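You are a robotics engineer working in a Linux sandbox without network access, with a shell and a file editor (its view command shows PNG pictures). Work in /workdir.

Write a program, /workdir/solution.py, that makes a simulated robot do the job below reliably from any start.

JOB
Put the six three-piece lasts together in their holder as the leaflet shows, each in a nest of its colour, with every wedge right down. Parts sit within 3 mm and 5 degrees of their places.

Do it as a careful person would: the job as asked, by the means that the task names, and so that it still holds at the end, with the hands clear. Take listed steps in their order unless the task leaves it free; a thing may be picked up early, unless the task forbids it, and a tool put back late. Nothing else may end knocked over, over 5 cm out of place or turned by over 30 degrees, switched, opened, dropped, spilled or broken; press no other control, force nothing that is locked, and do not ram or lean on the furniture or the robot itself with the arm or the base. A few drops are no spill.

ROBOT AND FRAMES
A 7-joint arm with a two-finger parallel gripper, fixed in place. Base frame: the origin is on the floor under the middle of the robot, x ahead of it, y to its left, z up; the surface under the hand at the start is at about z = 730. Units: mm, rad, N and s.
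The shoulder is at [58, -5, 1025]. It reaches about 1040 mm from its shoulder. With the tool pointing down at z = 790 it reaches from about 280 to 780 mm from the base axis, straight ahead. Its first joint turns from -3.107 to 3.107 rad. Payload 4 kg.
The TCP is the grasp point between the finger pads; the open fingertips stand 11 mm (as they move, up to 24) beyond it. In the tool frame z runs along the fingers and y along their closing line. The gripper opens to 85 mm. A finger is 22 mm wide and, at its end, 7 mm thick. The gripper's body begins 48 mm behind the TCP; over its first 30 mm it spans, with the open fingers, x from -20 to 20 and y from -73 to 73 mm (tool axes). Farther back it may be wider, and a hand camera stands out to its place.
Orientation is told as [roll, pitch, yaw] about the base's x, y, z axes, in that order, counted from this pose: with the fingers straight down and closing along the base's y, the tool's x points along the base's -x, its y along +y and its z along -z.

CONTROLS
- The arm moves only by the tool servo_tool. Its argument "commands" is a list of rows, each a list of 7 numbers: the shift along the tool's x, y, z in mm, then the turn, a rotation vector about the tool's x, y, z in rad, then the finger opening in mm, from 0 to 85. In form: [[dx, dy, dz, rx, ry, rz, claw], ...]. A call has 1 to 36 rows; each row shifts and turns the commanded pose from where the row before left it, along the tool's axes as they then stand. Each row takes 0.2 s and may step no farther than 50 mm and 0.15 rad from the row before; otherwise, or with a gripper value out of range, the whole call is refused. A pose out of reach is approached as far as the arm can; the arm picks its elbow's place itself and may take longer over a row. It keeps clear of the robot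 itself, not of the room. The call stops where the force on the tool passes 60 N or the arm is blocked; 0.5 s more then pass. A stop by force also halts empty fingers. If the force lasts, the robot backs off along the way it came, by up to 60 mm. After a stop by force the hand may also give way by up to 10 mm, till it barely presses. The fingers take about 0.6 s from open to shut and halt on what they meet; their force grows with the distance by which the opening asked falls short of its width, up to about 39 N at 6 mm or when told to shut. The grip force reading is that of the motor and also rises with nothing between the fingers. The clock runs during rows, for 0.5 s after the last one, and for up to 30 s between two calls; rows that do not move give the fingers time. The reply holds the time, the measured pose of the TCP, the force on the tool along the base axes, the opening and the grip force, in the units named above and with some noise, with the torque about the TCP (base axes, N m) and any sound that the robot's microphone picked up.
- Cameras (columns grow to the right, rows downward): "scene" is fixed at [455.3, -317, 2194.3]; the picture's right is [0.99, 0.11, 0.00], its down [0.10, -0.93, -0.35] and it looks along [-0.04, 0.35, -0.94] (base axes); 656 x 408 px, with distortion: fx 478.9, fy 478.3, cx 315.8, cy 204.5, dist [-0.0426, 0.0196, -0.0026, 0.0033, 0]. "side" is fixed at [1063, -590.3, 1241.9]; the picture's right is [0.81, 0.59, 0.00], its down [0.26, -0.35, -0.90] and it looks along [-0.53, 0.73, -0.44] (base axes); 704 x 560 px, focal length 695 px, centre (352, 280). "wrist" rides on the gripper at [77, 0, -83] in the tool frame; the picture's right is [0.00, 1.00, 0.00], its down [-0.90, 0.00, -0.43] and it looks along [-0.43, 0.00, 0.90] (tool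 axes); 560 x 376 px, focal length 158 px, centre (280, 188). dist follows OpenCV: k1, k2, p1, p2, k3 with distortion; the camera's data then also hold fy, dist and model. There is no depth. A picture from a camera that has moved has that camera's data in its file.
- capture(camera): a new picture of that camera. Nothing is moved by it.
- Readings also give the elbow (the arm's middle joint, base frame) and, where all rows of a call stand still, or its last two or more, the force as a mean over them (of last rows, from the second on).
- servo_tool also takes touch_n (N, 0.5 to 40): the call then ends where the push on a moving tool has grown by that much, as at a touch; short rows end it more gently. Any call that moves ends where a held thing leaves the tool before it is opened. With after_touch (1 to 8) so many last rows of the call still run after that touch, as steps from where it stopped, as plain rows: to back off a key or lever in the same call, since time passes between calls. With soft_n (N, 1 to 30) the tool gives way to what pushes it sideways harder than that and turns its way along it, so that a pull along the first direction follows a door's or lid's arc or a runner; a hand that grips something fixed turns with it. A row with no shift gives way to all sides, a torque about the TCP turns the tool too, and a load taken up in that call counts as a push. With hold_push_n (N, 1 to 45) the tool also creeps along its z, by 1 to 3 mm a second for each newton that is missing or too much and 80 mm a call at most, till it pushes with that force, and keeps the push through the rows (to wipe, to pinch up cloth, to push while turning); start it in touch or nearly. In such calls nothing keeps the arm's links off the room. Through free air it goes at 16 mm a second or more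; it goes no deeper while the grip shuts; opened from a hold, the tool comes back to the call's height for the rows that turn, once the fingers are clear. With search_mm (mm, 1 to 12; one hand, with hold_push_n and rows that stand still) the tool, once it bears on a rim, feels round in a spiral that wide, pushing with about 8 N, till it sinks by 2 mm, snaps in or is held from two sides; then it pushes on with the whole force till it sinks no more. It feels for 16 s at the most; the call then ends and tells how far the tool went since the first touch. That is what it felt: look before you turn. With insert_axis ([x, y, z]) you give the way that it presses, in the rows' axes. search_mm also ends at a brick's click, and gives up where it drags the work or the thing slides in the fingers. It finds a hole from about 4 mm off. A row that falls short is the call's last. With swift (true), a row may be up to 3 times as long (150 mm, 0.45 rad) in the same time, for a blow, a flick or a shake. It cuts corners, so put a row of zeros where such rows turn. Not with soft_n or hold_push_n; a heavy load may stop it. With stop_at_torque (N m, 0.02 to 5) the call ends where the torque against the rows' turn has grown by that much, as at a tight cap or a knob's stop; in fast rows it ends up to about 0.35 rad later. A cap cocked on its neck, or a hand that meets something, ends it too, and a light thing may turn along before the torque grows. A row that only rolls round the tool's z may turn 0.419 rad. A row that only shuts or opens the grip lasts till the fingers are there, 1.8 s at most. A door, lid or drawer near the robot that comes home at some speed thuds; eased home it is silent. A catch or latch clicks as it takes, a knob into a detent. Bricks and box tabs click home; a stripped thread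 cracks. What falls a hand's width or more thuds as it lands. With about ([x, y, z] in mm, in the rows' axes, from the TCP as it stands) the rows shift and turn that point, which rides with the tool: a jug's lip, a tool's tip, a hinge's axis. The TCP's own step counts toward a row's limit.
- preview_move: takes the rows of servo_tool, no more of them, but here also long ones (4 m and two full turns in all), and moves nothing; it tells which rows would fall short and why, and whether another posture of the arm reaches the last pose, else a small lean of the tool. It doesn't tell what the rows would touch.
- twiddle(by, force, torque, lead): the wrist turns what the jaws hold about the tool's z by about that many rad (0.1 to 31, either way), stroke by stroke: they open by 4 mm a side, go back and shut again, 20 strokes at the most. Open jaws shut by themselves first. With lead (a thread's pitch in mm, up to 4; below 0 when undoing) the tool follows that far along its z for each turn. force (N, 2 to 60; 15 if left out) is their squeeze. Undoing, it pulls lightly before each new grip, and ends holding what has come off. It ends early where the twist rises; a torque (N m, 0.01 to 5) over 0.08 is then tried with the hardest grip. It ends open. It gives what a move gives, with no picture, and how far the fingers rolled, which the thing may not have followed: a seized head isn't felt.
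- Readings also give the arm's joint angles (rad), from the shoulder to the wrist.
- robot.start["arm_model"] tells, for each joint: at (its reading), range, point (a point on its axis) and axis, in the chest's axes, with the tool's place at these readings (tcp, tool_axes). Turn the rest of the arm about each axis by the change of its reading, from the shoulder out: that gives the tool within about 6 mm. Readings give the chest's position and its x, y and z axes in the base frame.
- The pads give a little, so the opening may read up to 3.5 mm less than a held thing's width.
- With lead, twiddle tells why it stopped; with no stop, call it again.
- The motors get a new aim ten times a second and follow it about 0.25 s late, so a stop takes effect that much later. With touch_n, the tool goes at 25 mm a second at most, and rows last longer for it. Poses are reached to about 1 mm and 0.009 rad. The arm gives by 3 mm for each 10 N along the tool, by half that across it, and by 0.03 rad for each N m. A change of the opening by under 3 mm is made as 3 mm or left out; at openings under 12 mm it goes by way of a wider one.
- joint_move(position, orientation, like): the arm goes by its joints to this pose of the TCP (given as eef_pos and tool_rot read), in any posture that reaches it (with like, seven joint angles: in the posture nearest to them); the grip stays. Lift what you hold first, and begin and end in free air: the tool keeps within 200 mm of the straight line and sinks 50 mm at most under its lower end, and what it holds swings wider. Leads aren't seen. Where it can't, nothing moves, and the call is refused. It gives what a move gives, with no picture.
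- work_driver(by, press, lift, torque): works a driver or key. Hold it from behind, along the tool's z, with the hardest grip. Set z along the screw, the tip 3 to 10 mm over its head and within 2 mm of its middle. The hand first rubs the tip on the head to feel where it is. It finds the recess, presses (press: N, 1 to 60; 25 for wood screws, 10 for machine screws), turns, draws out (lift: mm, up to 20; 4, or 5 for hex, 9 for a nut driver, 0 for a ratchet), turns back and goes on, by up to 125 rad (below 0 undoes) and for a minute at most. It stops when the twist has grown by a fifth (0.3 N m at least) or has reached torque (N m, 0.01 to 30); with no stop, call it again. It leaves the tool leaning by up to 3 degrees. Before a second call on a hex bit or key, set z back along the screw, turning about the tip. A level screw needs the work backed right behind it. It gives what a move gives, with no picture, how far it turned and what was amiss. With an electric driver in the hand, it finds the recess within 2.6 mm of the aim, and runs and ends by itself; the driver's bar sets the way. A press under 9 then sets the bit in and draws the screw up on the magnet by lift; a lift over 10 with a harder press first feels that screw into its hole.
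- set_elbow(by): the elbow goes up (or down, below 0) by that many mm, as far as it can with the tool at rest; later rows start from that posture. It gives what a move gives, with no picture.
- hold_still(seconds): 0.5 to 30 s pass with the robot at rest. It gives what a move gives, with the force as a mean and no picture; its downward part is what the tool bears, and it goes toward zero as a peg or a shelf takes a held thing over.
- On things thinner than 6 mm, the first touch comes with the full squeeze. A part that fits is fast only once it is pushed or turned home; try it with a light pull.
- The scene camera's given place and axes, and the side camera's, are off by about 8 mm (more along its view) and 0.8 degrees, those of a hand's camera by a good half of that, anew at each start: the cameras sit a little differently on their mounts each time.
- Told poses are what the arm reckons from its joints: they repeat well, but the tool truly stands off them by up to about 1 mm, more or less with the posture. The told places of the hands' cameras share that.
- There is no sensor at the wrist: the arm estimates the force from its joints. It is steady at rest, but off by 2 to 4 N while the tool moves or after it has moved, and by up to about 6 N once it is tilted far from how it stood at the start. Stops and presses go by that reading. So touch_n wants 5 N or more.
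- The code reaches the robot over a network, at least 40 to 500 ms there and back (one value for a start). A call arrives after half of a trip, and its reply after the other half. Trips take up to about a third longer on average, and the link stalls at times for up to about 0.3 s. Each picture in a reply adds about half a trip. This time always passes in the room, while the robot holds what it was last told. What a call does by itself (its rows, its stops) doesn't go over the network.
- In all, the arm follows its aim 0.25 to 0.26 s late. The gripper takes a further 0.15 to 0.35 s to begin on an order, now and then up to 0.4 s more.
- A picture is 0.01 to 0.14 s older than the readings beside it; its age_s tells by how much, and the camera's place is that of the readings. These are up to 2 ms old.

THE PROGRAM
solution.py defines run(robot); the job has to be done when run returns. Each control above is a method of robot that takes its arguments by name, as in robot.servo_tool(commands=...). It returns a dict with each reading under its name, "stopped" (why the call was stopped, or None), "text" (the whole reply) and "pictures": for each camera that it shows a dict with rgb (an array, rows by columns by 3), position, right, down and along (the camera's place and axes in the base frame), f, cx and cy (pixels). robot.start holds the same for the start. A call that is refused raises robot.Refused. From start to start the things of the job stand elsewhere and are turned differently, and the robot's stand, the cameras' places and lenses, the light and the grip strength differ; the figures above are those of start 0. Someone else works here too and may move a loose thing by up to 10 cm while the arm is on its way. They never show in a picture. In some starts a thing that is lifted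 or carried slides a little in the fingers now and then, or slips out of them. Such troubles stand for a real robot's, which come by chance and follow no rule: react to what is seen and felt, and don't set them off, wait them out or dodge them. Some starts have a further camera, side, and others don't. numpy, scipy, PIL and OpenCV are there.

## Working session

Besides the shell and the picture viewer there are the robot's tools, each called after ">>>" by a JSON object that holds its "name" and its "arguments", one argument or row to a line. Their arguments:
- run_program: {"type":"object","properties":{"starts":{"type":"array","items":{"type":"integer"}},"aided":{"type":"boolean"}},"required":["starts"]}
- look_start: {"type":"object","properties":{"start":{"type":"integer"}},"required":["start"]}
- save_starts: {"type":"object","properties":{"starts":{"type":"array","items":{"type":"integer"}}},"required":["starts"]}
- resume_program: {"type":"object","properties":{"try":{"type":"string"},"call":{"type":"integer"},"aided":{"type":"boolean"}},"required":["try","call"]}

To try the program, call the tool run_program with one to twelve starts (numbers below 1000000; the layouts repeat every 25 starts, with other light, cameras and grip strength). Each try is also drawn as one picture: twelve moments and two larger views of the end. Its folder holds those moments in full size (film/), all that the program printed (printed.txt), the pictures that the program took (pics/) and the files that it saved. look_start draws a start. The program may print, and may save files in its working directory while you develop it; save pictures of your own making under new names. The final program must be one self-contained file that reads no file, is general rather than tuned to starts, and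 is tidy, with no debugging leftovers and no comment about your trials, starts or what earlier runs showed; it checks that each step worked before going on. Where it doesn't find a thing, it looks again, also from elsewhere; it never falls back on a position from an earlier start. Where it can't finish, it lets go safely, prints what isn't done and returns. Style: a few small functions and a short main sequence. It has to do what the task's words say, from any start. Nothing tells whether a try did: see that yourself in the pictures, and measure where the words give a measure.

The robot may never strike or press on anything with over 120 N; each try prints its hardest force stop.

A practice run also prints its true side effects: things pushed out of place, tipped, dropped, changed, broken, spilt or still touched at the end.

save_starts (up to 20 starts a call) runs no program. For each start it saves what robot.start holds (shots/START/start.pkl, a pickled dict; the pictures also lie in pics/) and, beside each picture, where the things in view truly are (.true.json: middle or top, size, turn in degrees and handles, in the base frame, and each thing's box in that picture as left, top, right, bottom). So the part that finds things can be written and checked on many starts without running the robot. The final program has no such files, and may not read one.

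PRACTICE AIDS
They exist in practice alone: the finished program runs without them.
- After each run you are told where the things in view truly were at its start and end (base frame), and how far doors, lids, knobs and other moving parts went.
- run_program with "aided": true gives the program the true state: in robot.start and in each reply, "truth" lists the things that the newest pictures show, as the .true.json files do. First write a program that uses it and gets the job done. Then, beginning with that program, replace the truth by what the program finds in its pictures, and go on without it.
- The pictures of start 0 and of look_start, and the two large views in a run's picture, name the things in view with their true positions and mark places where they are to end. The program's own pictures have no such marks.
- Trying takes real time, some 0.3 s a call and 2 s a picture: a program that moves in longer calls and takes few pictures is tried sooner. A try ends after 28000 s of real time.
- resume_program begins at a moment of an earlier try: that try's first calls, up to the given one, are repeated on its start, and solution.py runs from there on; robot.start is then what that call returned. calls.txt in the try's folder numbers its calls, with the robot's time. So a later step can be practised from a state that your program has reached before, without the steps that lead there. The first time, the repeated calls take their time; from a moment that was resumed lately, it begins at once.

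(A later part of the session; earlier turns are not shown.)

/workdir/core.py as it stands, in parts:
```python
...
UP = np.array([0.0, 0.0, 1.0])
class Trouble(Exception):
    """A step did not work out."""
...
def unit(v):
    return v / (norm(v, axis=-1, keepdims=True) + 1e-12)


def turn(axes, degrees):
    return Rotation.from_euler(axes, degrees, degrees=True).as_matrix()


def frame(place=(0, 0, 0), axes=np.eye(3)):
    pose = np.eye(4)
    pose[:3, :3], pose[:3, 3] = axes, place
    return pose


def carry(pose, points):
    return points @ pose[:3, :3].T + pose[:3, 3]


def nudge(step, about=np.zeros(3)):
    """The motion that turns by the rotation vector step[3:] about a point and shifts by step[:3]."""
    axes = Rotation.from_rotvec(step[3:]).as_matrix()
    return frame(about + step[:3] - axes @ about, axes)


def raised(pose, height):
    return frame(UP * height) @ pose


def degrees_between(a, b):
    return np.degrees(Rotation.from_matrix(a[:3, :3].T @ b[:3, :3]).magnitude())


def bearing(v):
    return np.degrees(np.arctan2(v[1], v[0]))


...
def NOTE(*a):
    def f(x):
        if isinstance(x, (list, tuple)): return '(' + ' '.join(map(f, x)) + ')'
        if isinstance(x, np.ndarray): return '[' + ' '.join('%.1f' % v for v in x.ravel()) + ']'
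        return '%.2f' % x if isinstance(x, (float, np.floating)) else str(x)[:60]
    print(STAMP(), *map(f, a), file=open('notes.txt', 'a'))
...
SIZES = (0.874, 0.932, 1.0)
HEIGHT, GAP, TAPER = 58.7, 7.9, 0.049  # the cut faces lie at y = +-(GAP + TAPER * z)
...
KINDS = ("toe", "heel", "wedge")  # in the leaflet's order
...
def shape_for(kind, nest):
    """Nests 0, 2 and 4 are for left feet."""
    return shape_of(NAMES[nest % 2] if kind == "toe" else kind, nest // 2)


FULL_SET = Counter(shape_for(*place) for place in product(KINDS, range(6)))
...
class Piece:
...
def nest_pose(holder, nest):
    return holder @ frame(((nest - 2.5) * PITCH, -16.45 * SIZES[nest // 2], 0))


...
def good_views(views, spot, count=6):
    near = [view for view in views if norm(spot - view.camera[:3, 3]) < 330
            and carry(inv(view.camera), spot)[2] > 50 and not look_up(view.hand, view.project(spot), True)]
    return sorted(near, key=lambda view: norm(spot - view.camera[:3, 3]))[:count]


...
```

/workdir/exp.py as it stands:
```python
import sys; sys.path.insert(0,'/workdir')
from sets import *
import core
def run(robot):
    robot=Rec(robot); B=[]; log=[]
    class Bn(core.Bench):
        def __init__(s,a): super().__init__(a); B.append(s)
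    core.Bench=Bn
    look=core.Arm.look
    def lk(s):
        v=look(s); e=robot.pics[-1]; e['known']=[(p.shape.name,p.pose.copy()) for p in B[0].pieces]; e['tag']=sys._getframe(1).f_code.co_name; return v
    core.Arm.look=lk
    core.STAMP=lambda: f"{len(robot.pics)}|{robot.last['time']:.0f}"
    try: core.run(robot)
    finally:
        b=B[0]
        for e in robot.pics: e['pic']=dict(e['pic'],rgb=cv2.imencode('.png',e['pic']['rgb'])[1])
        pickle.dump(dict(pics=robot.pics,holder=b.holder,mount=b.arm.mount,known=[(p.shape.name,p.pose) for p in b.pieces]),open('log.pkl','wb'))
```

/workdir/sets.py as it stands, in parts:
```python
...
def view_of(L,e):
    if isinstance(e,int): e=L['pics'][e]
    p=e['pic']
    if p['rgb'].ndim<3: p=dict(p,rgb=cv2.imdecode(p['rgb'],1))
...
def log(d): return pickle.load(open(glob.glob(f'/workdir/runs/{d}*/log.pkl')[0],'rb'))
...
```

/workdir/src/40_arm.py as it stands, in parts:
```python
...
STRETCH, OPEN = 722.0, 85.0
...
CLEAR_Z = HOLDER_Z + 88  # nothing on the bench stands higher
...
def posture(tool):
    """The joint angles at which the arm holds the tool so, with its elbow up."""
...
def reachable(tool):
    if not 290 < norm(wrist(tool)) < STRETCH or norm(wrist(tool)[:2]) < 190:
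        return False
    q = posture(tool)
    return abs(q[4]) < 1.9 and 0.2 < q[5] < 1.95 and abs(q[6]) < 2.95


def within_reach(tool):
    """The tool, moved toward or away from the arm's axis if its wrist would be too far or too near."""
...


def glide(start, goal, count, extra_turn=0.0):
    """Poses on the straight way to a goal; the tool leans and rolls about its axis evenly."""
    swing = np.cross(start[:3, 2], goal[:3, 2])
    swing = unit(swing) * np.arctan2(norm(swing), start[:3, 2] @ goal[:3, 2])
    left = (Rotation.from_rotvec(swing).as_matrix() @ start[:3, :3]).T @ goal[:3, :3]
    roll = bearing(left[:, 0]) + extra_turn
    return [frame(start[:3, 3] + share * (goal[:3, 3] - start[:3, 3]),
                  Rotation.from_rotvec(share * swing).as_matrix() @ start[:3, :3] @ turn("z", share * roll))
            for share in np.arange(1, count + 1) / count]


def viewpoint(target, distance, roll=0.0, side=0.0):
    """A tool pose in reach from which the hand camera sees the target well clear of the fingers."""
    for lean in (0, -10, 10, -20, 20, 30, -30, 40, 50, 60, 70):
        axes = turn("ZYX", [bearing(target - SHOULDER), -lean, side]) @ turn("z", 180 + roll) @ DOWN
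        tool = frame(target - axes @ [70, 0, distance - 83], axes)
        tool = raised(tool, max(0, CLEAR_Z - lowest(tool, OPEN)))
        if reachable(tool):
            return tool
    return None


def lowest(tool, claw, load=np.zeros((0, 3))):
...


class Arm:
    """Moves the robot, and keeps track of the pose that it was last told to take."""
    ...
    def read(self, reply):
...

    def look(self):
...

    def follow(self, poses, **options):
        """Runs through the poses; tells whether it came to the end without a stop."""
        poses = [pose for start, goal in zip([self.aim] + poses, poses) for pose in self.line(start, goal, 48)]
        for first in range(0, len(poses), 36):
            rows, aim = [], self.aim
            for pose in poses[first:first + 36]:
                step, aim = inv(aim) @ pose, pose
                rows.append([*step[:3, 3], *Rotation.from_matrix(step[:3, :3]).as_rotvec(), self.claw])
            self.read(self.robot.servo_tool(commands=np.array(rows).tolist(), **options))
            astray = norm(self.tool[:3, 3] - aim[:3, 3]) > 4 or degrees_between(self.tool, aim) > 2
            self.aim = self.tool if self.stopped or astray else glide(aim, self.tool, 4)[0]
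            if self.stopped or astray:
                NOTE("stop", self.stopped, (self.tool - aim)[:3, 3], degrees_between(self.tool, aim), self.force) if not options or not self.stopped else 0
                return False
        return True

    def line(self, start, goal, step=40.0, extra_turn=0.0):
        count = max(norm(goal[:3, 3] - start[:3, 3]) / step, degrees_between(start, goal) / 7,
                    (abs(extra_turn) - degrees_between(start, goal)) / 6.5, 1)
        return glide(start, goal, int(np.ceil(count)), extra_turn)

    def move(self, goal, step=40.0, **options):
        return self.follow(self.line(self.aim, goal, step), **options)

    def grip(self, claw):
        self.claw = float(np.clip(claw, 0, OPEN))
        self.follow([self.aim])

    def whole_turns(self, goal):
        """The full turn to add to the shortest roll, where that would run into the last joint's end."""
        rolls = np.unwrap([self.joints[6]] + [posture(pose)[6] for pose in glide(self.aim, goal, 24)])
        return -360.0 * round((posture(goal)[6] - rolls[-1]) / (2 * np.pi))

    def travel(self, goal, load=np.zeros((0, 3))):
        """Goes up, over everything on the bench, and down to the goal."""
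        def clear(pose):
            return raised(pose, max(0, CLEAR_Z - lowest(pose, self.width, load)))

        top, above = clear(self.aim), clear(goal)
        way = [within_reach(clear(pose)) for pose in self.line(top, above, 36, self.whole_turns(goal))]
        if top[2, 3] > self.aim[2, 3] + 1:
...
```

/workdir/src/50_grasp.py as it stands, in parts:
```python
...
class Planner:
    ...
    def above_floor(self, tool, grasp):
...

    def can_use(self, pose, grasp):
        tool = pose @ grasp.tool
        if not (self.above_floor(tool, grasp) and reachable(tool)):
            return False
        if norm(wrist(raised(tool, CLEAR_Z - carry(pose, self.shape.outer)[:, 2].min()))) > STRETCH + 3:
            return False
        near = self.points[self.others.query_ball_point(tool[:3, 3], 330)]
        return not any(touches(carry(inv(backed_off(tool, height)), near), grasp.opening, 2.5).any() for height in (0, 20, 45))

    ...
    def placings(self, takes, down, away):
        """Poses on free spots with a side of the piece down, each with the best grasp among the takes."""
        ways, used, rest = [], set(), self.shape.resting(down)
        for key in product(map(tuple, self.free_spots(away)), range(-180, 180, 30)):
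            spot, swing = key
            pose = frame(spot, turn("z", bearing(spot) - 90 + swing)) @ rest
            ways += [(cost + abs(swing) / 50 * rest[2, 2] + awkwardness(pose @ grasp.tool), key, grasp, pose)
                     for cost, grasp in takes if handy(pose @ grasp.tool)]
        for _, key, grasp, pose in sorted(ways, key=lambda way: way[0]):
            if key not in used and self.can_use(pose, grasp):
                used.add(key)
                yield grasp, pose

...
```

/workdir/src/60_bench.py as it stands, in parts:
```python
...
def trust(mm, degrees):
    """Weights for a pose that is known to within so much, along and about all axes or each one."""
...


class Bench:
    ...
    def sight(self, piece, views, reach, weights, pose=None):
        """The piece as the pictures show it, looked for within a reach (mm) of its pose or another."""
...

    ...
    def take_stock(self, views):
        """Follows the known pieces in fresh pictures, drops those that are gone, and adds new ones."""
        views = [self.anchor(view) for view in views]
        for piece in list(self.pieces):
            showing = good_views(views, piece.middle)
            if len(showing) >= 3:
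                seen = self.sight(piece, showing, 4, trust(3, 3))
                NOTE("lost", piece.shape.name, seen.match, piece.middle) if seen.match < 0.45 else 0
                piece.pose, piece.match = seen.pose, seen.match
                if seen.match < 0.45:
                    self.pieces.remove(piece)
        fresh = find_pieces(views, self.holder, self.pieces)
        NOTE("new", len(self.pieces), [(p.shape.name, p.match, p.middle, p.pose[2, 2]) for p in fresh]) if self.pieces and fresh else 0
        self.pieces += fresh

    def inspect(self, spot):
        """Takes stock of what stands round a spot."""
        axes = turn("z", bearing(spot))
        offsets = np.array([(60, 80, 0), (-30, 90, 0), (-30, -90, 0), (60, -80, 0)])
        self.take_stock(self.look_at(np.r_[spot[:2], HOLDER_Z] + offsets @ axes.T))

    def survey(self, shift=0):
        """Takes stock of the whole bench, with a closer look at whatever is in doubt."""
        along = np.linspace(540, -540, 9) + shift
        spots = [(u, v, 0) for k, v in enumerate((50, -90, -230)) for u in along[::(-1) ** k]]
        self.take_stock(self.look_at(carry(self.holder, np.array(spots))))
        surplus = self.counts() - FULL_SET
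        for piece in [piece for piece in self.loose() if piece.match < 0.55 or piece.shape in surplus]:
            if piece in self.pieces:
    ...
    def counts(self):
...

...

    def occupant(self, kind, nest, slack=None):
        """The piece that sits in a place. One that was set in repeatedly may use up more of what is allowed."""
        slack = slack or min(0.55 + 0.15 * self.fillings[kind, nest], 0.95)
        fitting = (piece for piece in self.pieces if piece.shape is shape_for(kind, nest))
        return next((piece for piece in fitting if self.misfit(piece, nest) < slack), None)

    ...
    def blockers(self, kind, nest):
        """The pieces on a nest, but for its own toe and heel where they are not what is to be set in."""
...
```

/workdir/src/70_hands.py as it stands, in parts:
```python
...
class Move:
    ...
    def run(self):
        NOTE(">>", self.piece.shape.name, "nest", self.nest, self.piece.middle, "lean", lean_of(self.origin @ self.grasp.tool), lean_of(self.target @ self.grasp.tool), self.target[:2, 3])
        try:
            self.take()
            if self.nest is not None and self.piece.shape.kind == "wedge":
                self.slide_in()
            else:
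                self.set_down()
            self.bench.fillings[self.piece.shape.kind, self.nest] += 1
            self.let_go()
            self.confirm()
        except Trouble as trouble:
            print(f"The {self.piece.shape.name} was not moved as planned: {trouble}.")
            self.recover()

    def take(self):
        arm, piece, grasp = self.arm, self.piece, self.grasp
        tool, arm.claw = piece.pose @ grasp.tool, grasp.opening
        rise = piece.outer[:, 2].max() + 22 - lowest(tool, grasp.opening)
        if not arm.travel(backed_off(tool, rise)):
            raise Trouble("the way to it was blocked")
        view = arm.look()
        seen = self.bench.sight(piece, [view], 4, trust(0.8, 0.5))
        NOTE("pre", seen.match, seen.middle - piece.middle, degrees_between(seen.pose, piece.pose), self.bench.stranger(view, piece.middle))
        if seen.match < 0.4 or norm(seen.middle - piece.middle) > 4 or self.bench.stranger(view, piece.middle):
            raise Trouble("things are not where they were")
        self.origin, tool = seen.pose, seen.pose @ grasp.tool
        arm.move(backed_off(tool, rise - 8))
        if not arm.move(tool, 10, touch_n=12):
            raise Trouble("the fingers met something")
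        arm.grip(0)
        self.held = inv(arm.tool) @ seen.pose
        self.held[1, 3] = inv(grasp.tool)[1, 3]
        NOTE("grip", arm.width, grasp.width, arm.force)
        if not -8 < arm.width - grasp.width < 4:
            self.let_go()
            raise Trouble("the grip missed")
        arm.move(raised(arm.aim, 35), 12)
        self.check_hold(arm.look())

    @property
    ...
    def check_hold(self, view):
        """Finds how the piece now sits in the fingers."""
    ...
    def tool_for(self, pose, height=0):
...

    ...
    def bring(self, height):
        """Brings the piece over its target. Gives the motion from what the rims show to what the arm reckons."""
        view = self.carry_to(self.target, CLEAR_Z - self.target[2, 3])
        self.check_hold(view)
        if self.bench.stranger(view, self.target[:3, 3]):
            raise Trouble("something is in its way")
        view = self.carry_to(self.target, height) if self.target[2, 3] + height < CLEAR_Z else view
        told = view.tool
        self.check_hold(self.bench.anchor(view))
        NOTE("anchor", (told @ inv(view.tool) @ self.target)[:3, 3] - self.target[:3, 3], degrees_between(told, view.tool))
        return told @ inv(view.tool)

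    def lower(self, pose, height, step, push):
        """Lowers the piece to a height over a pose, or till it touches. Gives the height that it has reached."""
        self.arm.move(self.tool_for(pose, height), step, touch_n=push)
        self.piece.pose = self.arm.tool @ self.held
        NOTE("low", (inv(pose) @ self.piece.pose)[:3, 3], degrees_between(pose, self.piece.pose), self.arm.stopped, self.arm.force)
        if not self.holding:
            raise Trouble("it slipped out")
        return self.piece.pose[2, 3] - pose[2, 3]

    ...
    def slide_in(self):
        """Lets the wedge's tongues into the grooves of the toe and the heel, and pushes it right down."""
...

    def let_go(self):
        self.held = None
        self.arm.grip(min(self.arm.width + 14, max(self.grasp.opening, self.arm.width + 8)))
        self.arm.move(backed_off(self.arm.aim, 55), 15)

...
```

```bash
cd /workdir && export OMP_NUM_THREADS=1 OPENBLAS_NUM_THREADS=1
python3 - <<'E'
p='src/40_arm.py'; s=open(p).read()
s=s.replace("return abs(q[4]) < 1.9 and 0.2 < q[5] < 1.95 and abs(q[6]) < 2.95","return abs(q[4]) < 1.7 and 0.35 < q[5] < 1.9 and abs(q[6]) < 2.85")
old=s[s.index('def glide('):s.index('def viewpoint(')]
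s=s.replace(old,'''def swing(start, goal):
    """The rotation vector of the shortest turn from one direction to another."""
    axis = np.cross(start, goal)
    return unit(axis) * np.arctan2(norm(axis), start @ goal)


def upright(tool):
    return nudge(np.r_[0, 0, 0, swing(tool[:3, 2], -UP)], tool[:3, 3]) @ tool


def glide(start, goal, count, extra_turn=0.0):
    """Poses on the straight way to a goal; the tool leans and rolls about its axis evenly."""
    step = np.r_[goal[:3, 3] - start[:3, 3], swing(start[:3, 2], goal[:3, 2])]
    roll = bearing((inv(nudge(step) @ start) @ goal)[:, 0]) + extra_turn
    return [nudge(share * step, start[:3, 3]) @ start @ frame(axes=turn("z", share * roll))
            for share in np.arange(1, count + 1) / count]


def line(start, goal, step, extra_turn=0.0):
    angle = degrees_between(start, goal)
    count = max(norm(goal[:3, 3] - start[:3, 3]) / step, angle / 7, (abs(extra_turn) - angle) / 6.5, 1)
    return glide(start, goal, int(np.ceil(count)), extra_turn)


''')
old=s[s.index('    def follow('):]
s=s.replace(old,'''    def follow(self, poses, **options):
        """Runs through the poses; tells whether it came to the end without a stop."""
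        poses = [pose for start, goal in zip([self.aim] + poses, poses) for pose in line(start, goal, 48)]
        for first in range(0, len(poses), 36):
            rows, aim = [], self.aim
            for pose in poses[first:first + 36]:
                step, aim = inv(aim) @ pose, pose
                rows.append([*step[:3, 3], *Rotation.from_matrix(step[:3, :3]).as_rotvec(), self.claw])
            self.read(self.robot.servo_tool(commands=np.array(rows).tolist(), **options))
            gap, load = norm((self.tool - aim)[:3, 3]), norm(self.force)
            if self.stopped or gap > 4 + 1.5 * load or degrees_between(self.tool, aim) > 2 + load / 4:
                NOTE("stop", self.stopped, (self.tool - aim)[:3, 3], degrees_between(self.tool, aim), self.force, self.joints) if not options or not self.stopped else 0
                self.aim = self.tool
                return False
            self.aim = glide(aim, self.tool, 4)[0] if gap < 2.5 or load < 3 else aim
        return True

    def move(self, goal, step=40.0, **options):
        return self.follow(line(self.aim, goal, step), **options)

    def grip(self, claw):
        self.claw = float(np.clip(claw, 0, OPEN))
        self.follow([self.aim])

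    def way_to(self, goal, load, extra_turn=0.0):
        """Poses that lead up, over everything on the bench, and down to the goal. The tool makes
        wide turns upright, so that it never comes into line with the forearm."""
        def clear(pose):
            return raised(pose, max(0, CLEAR_Z - lowest(pose, self.width, load)))

        top, above = clear(self.aim), clear(goal)
        way = line(top, above, 36)
        if extra_turn or degrees_between(top, above) > 35:
            first, last = (within_reach(clear(upright(pose))) for pose in (top, above))
            way = line(top, first, 36) + line(first, last, 36, extra_turn) + line(last, above, 36)
        way = [within_reach(clear(pose)) for pose in way]
        if top[2, 3] > self.aim[2, 3] + 1:
            way = line(self.aim, top, 40) + [top] + way
        if above[2, 3] > goal[2, 3] + 1:
            way += [above] + line(above, goal, 25)
        rolls = np.unwrap([self.joints[6]] + [posture(pose)[6] for pose in way])
        turns = round((rolls[-1] - posture(goal)[6]) / (2 * np.pi))  # the last joint cannot go all round
        return self.way_to(goal, load, 360.0 * turns) if turns and not extra_turn else way + [goal]

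    def unwind(self):
        """Goes back to the pose and the posture that the arm had at the start."""
        start = self.robot.start
        NOTE("unwind", self.joints)
        self.follow([raised(self.aim, 100), frame(start["eef_pos"], self.aim[:3, :3])])
        self.read(self.robot.joint_move(position=start["eef_pos"], orientation=start["tool_rot"], like=start["joint angles"]))
        self.aim = self.tool

    def travel(self, goal, load=np.zeros((0, 3))):
        """Tells whether the goal was reached. If the arm is or gets wound up, it starts afresh."""
        if self.joints[5] > 0 and abs(self.joints[2]) < 1.4:
            arrived = self.follow(self.way_to(goal, load))
            if arrived or self.stopped:
                return arrived
        self.unwind()
        return self.follow(self.way_to(goal, load))
''')
open(p,'w').write(s)

p='src/50_grasp.py'; s=open(p).read()
s=s.replace('''        if not (self.above_floor(tool, grasp) and reachable(tool)):
            return False
''','''        if not (self.above_floor(tool, grasp) and reachable(tool)):
            return False
        if abs(posture(tool)[6] - posture(within_reach(upright(tool)))[6]) > np.pi:
            return False
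''')
s=s.replace("spot, swing = key","spot, yaw = key").replace("- 90 + swing))","- 90 + yaw))").replace("abs(swing) / 50","abs(yaw) / 50")
open(p,'w').write(s)

p='src/60_bench.py'; s=open(p).read()
s=s.replace('''        self.pieces += fresh
''','''        self.pieces += fresh
        for nest in range(6):
            self.seek_wedge(views, nest)

    def seek_wedge(self, views, nest):
        """Looks for a missing wedge at any height between a toe and a heel."""
        shape, place = shape_for("wedge", nest), nest_pose(self.holder, nest)
        showing = good_views(views, carry(place, UP * 50))
        if shape in FULL_SET - self.counts() and len(showing) >= 3 and self.occupant("heel", nest) and not self.blockers("wedge", nest):
            guesses = (Piece(shape, raised(place, height)) for height in range(0, 50, 7))
            best = max((self.sight(guess, showing, 4, trust((1, 1, 5), 1)) for guess in guesses), key=lambda piece: piece.match)
            NOTE("seek", nest, best.match, best.middle)
            if best.match > 0.5:
                self.pieces.append(best)
''')
s=s.replace('''        slack = slack or min(0.55 + 0.15 * self.fillings[kind, nest], 0.95)
''','''        wedged = kind != "wedge" and self.wedge_in(nest)
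        slack = slack or (3 if wedged else min(0.55 + 0.15 * self.fillings[kind, nest], 0.95))
''')
s=s.replace('''        """The piece that sits in a place. One that was set in repeatedly may use up more of what is allowed."""
''','''        """The piece that sits in a place. One that was set in repeatedly may use up more of what is
        allowed, and one that a wedge holds fast goes where the wedge goes."""
''')
s=s.replace('''    def occupant(''','''    def wedge_in(self, nest):
        """The wedge that stands in a nest, right down or not."""
        place = nest_pose(self.holder, nest)
        return next((piece for piece in self.pieces if piece.shape is shape_for("wedge", nest) and piece.pose[2, 2] > 0.99
                     and norm((piece.pose - place)[:2, 3]) < 5 and piece.pose[2, 3] < place[2, 3] + 42), None)

    def occupant(''')
open(p,'w').write(s)

p='src/70_hands.py'; s=open(p).read()
s=s.replace('''            if self.nest is not None and self.piece.shape.kind == "wedge":
                self.slide_in()
            else:
                self.set_down()
''','''            if self.nest is None or self.piece.shape.kind != "wedge":
                self.set_down()
            else:
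                self.push_home(self.target if self.piece is self.bench.wedge_in(self.nest) else self.let_in())
''')
s=s.replace('''        arm.move(raised(arm.aim, 35), 12)
        self.check_hold(arm.look())
''','')
s=s.replace('''        """Brings the piece over its target. Gives the motion from what the rims show to what the arm reckons."""
''','''        """Brings the piece over its target. Gives the motion from what the rims show to what the arm reckons."""
        self.arm.move(raised(self.arm.aim, 35), 12)
        self.check_hold(self.arm.look())
''')
old=s[s.index('    def lower('):s.index('    def let_go(')]
s=s.replace(old,'''    def lower(self, pose, height, step, **options):
        """Lowers the piece toward a height over a pose. Gives the height that it has reached."""
        self.arm.move(self.tool_for(pose, height), step, **options)
        self.piece.pose = self.arm.tool @ self.held
        NOTE("low", height, (inv(pose) @ self.piece.pose)[:3, 3], degrees_between(pose, self.piece.pose), bool(self.arm.stopped), self.arm.force)
        if not self.holding:
            raise Trouble("it slipped out")
        return self.piece.pose[2, 3] - pose[2, 3]

    def set_down(self):
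        target = self.bring(22) @ self.target
        self.arm.move(self.tool_for(target, 7), 8)
        self.lower(target, -3, 1.2, touch_n=6)
        self.piece.pose = self.target

    def let_in(self):
        """Lets the wedge's tongues into the grooves of the toe and the heel. Gives the pose at which it is home."""
        top = HEIGHT * SIZES[self.piece.shape.colour]
        toe, heel = (self.bench.occupant(kind, self.nest) for kind in KINDS[:2])
        home = glide(toe.pose, heel.pose, 2)[0]
        home = self.bring(top + 14) @ frame((*home[:2, 3], self.target[2, 3]), turn("z", bearing(home[:, 0])))
        self.arm.move(self.tool_for(home, top + 4), 6)
        if self.lower(home, top - 16, 1.5, touch_n=6) > top - 13:
            raise Trouble("it missed the grooves")
        return home

    def push_home(self, home):
        """Pushes the wedge, which fits snugly, harder and harder till it is down and sinks no more."""
        height = self.lower(home, 0, 5)
        for depth in range(7, 50, 7):
            before, height = height, self.lower(home, -depth, 3.5)
            if (height < 2 and before - height < 0.7) or self.arm.force[2] > 42:
                break
        self.arm.move(self.tool_for(home, height - 1), 8)
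        self.piece.pose = raised(self.target, height * (height > 1))

''')
open(p,'w').write(s)
E
python3 build.py; cp exp.py solution.py; cat > /tmp/a.py <<'E'
import sys; sys.path.insert(0,'/workdir')
from sets import *
L=log('012_start5')
class R: start=pickle.load(open('shots/5/start.pkl','rb'))
arm=Arm(R)
worst=[]
for k in range(len(L['pics'])-1):
    a,b=view_of(L,k).tool,view_of(L,k+1).tool
    if not (reachable(a) and reachable(b)): continue
    arm.aim=a; arm.joints=posture(a); w=arm.way_to(b,np.zeros((0,3))); q=np.array([posture(p) for p in w])
    r=np.unwrap(np.r_[arm.joints[6],q[:,6]])
    if q[:,5].min()<.6 or np.abs(r).max()>2.7 or len(w)>50: print(k,len(w),q[:,5].min().round(2),np.abs(q[:,4]).max().round(2),np.abs(r).max().round(2),r[0].round(2),r[-1].round(2))
    if k>75: break
E
python3 /tmp/a.py; grep -E "toe \(-?1|\(0, 0, 1\)|\(0, 0.6" /tmp/o3
```

```text
31 5 0.6 0.0 0.0 -0.0 -0.0
69 67 0.84 0.8 2.72 -2.09 0.67
FAIL 20 green left toe (1, 0, 0) up-0.49 r388: clear3 10s
ok   22 green right toe (0, 0.6, 0.8) up-0.66 r767: 1>20 w66 c8 up-0.4; 58>55 w51 c12 up1.0; 7s
ok   22 blue left toe (1, 0, 0) up-0.33 r684: clear3 1>1 w76 c2 up-0.3; 65>45 w76 c13 up1.0; 7s
ok   15 blue right toe (0, 0.6, 0.8) up-0.66 r756: 62>47 w72 c7 up-0.4; 58>55 w59 c13 up1.0; 4s
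FAIL 11 green right toe (1, 0, 0) up-0.51 r778: clear2 9s
ok   16 yellow left toe (-1, 0, 0) up-0.51 r622: 23>19 w72 c4 up-0.4; 47>65 w60 c12 up1.0; 9s
FAIL 14 green heel (0, 0, 1) up-1.00 r498: clear3 12s
FAIL 8 green right toe (-1, 0, 0) up-0.49 r533: clear3 12s
ok   2 yellow right toe (0, 0.6, 0.8) up-0.66 r584: clear3 11>12 w71 c8 up-0.4; 53>60 w55 c4 up1.0; 13s
ok   7 yellow right toe (-1, 0, 0) up-0.33 r586: clear3 1>1 w71 c2 up-0.3; 55>55 w65 c12 up1.0; 16s
ok   8 blue heel (0, 0, 1) up-1.00 r540: 10>64 w43 c2 up-0.3; 58>50 w49 c3 up1.0; 16s
FAIL 0 green right toe (-1, 0, 0) up-0.49 r527: clear4 9s
ok   16 blue right toe (1, 0, 0) up-0.51 r629: clear1 26>32 w77 c2 up-0.4; 63>50 w59 c13 up1.0; 8s
ok   14 yellow left toe (0, 0.6, 0.8) up-0.66 r503: 23>32 w54 c7 up-0.4; 48>65 w54 c10 up1.0; 5s
ok   20 blue right toe (-1, 0, 0) up-0.33 r404: 1>1 w75 c2 up-0.3; 45>65 w76 c10 up1.0; 6s
ok   16 blue heel (0, 0, 1) up-1.00 r511: 10>63 w49 c3 up-0.3; 58>50 w49 c3 up1.0; 2s
```

>>> {"name": "run_program", "arguments": {
  "starts": [10,5],
  "aided": true
}}

```text
start 10: the program ran to its end; ended at 1149 s after 758 calls; force stops 0; side effects: none; picture: runs/014_start10/film.png
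truly, at the start (base frame, mm): left last toe middle [44.0, 529.0, 756.0], turned 134.0 degrees; last heel middle [835.0, -54.0, 756.0], turned 130.0 degrees; last wedge middle [495.0, 184.0, 772.0], turned -45.0 degrees; right last toe middle [793.0, -146.0, 756.0], turned -73.0 degrees; last heel middle [165.0, 491.0, 765.0], turned 1.0 degrees; last wedge middle [304.0, 345.0, 772.0], turned 19.0 degrees; left last toe middle [916.0, 12.0, 758.0], turned 139.0 degrees; last heel middle [221.0, 387.0, 767.0], turned 177.0 degrees; last wedge middle [368.0, 219.0, 774.0], turned -50.0 degrees; right last toe middle [247.0, 658.0, 767.0], turned 75.0 degrees; last heel middle [738.0, -196.0, 748.0], turned 54.0 degrees; last wedge middle [517.0, 111.0, 774.0], turned -45.0 degrees; left last toe middle [620.0, -35.0, 769.0], turned 113.0 degrees; last heel middle [201.0, 581.0, 769.0], turned 47.0 degrees; last wedge middle [424.0, 163.0, 776.0], turned -41.0 degrees; right last toe middle [265.0, 525.0, 769.0], turned -158.0 degrees
truly, at the end (base frame, mm): left last toe middle [420.0, 507.0, 781.0], turned -47.0 degrees; last heel middle [646.0, -37.0, 757.0], turned -87.0 degrees; last wedge middle [494.0, 183.0, 772.0], turned -45.0 degrees; right last toe middle [279.0, 581.0, 750.0], turned 83.0 degrees; last heel middle [372.0, 462.0, 781.0], turned -46.0 degrees; last wedge middle [304.0, 345.0, 772.0], turned 19.0 degrees; left last toe middle [539.0, 390.0, 783.0], turned -45.0 degrees; last heel middle [513.0, 317.0, 776.0], turned 102.0 degrees; last wedge middle [368.0, 219.0, 774.0], turned -50.0 degrees; right last toe middle [596.0, 335.0, 783.0], turned -45.0 degrees; last heel middle [548.0, 283.0, 783.0], turned -49.0 degrees; last wedge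 middle [517.0, 111.0, 774.0], turned -45.0 degrees; left last toe middle [659.0, 276.0, 785.0], turned -45.0 degrees; last heel middle [605.0, 222.0, 785.0], turned -44.0 degrees; last wedge middle [626.0, 244.0, 792.0], turned -44.0 degrees; right last toe middle [717.0, 219.0, 785.0], turned -45.0 degrees
The yellow heel was not moved as planned: it is not seen where it was set down.
The green wedge was not moved as planned: it missed the grooves.
The green right toe was not moved as planned: it is not seen where it was set down.
Stopped, as a piece cannot be found or taken. Not done: green right toe in nest 2, green heel in nest 2, yellow heel in nest 3, yellow heel in nest 4, blue heel in nest 5, green wedge in nest 1, green wedge in nest 2, yellow wedge in nest 3, yellow wedge in nest 4, blue wedge in nest 5.

start 5: the program ran to its end; ended at 2225 s after 1209 calls; force stops 0; side effects: none; picture: runs/014_start5/film.png
truly, at the start (base frame, mm): left last toe middle [344.0, 629.0, 765.0], turned 22.0 degrees; last heel middle [745.0, -87.0, 765.0], turned -94.0 degrees; last wedge middle [576.0, 124.0, 772.0], turned -158.0 degrees; right last toe middle [893.0, 67.0, 765.0], turned 1.0 degrees; last heel middle [191.0, 561.0, 747.0], turned -141.0 degrees; last wedge middle [407.0, 272.0, 772.0], turned -46.0 degrees; left last toe middle [947.0, -52.0, 764.0], turned -4.0 degrees; last heel middle [355.0, 197.0, 767.0], turned -49.0 degrees; last wedge middle [438.0, 148.0, 774.0], turned -50.0 degrees; right last toe middle [284.0, 439.0, 767.0], turned 42.0 degrees; last heel middle [571.0, -35.0, 767.0], turned -96.0 degrees; last wedge middle [588.0, 57.0, 774.0], turned 148.0 degrees; left last toe middle [827.0, -23.0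, 769.0], turned 56.0 degrees; last heel middle [234.0, 595.0, 750.0], turned -140.0 degrees; last wedge middle [467.0, 55.0, 776.0], turned 72.0 degrees; right last toe middle [432.0, 532.0, 769.0], turned -42.0 degrees
truly, at the end (base frame, mm): left last toe middle [492.0, 438.0, 781.0], turned -45.0 degrees; last heel middle [502.0, 332.0, 781.0], turned -45.0 degrees; last wedge middle [520.0, 350.0, 788.0], turned -46.0 degrees; right last toe middle [549.0, 379.0, 781.0], turned -45.0 degrees; last heel middle [442.0, 389.0, 781.0], turned -45.0 degrees; last wedge middle [462.0, 409.0, 788.0], turned -45.0 degrees; left last toe middle [627.0, 331.0, 787.0], turned -45.0 degrees; last heel middle [534.0, 240.0, 774.0], turned -38.0 degrees; last wedge middle [595.0, 300.0, 790.0], turned -45.0 degrees; right last toe middle [669.0, 264.0, 783.0], turned -45.0 degrees; last heel middle [618.0, 212.0, 783.0], turned -44.0 degrees; last wedge middle [639.0, 233.0, 790.0], turned 134.0 degrees; left last toe middle [730.0, 206.0, 785.0], turned -45.0 degrees; last heel middle [676.0, 151.0, 785.0], turned -45.0 degrees; last wedge middle [754.0, 114.0, 792.0], turned 135.0 degrees; right last toe middle [787.0, 147.0, 785.0], turned -45.0 degrees
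The blue right toe was not moved as planned: things are not where they were.
The yellow wedge was not moved as planned: it missed the grooves.
The yellow wedge was not moved as planned: it missed the grooves.
The yellow wedge was not moved as planned: it missed the grooves.
The yellow wedge was not moved as planned: it missed the grooves.
The yellow heel was not moved as planned: it is not seen where it was set down.
The yellow heel was not moved as planned: it is not seen where it was set down.
The yellow wedge was not moved as planned: something is in its way.
The yellow wedge was not moved as planned: something is in its way.
The yellow wedge was not moved as planned: something is in its way.
The yellow wedge was not moved as planned: something is in its way.
The yellow wedge was not moved as planned: something is in its way.
The yellow wedge was not moved as planned: something is in its way.
The yellow wedge was not moved as planned: something is in its way.
The yellow wedge was not moved as planned: something is in its way.
The yellow wedge was not moved as planned: something is in its way.
Stopped, as too many moves have failed. Not done: yellow left toe in nest 3, yellow heel in nest 3, yellow wedge in nest 3, yellow wedge in nest 4, blue wedge in nest 5.
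```

```bash
cd /workdir && ls && wc -l src/*.py
```

```text
__pycache__
ba.py
build.py
cols.pkl
core.py
crops.py
dev.py
dev2.py
exp.py
fit_heel.py
fit_heel2.py
fit_rim.py
fit_toe.py
fit_toe2.py
fit_wedge.py
fitshape.py
geo.py
he0.npy
he0full.npy
heel.pkl
heel2.pkl
mont.py
o1.py
o2.py
o3.py
pics
rim.pkl
rough.pkl
runs
sets.py
shots
solution.py
src
start0
stats.py
t_area.py
t_cal.py
t_drop.py
t_find.py
t_holder.py
t_plan.py
toe.pkl
toe2.pkl
v
   68 src/00_head.py
    8 src/05_dev.py
  181 src/10_shapes.py
   65 src/20_holder.py
  152 src/30_view.py
  148 src/35_find.py
  179 src/40_arm.py
  171 src/50_grasp.py
  153 src/60_bench.py
  152 src/70_hands.py
   60 src/80_main.py
 1337 total
```

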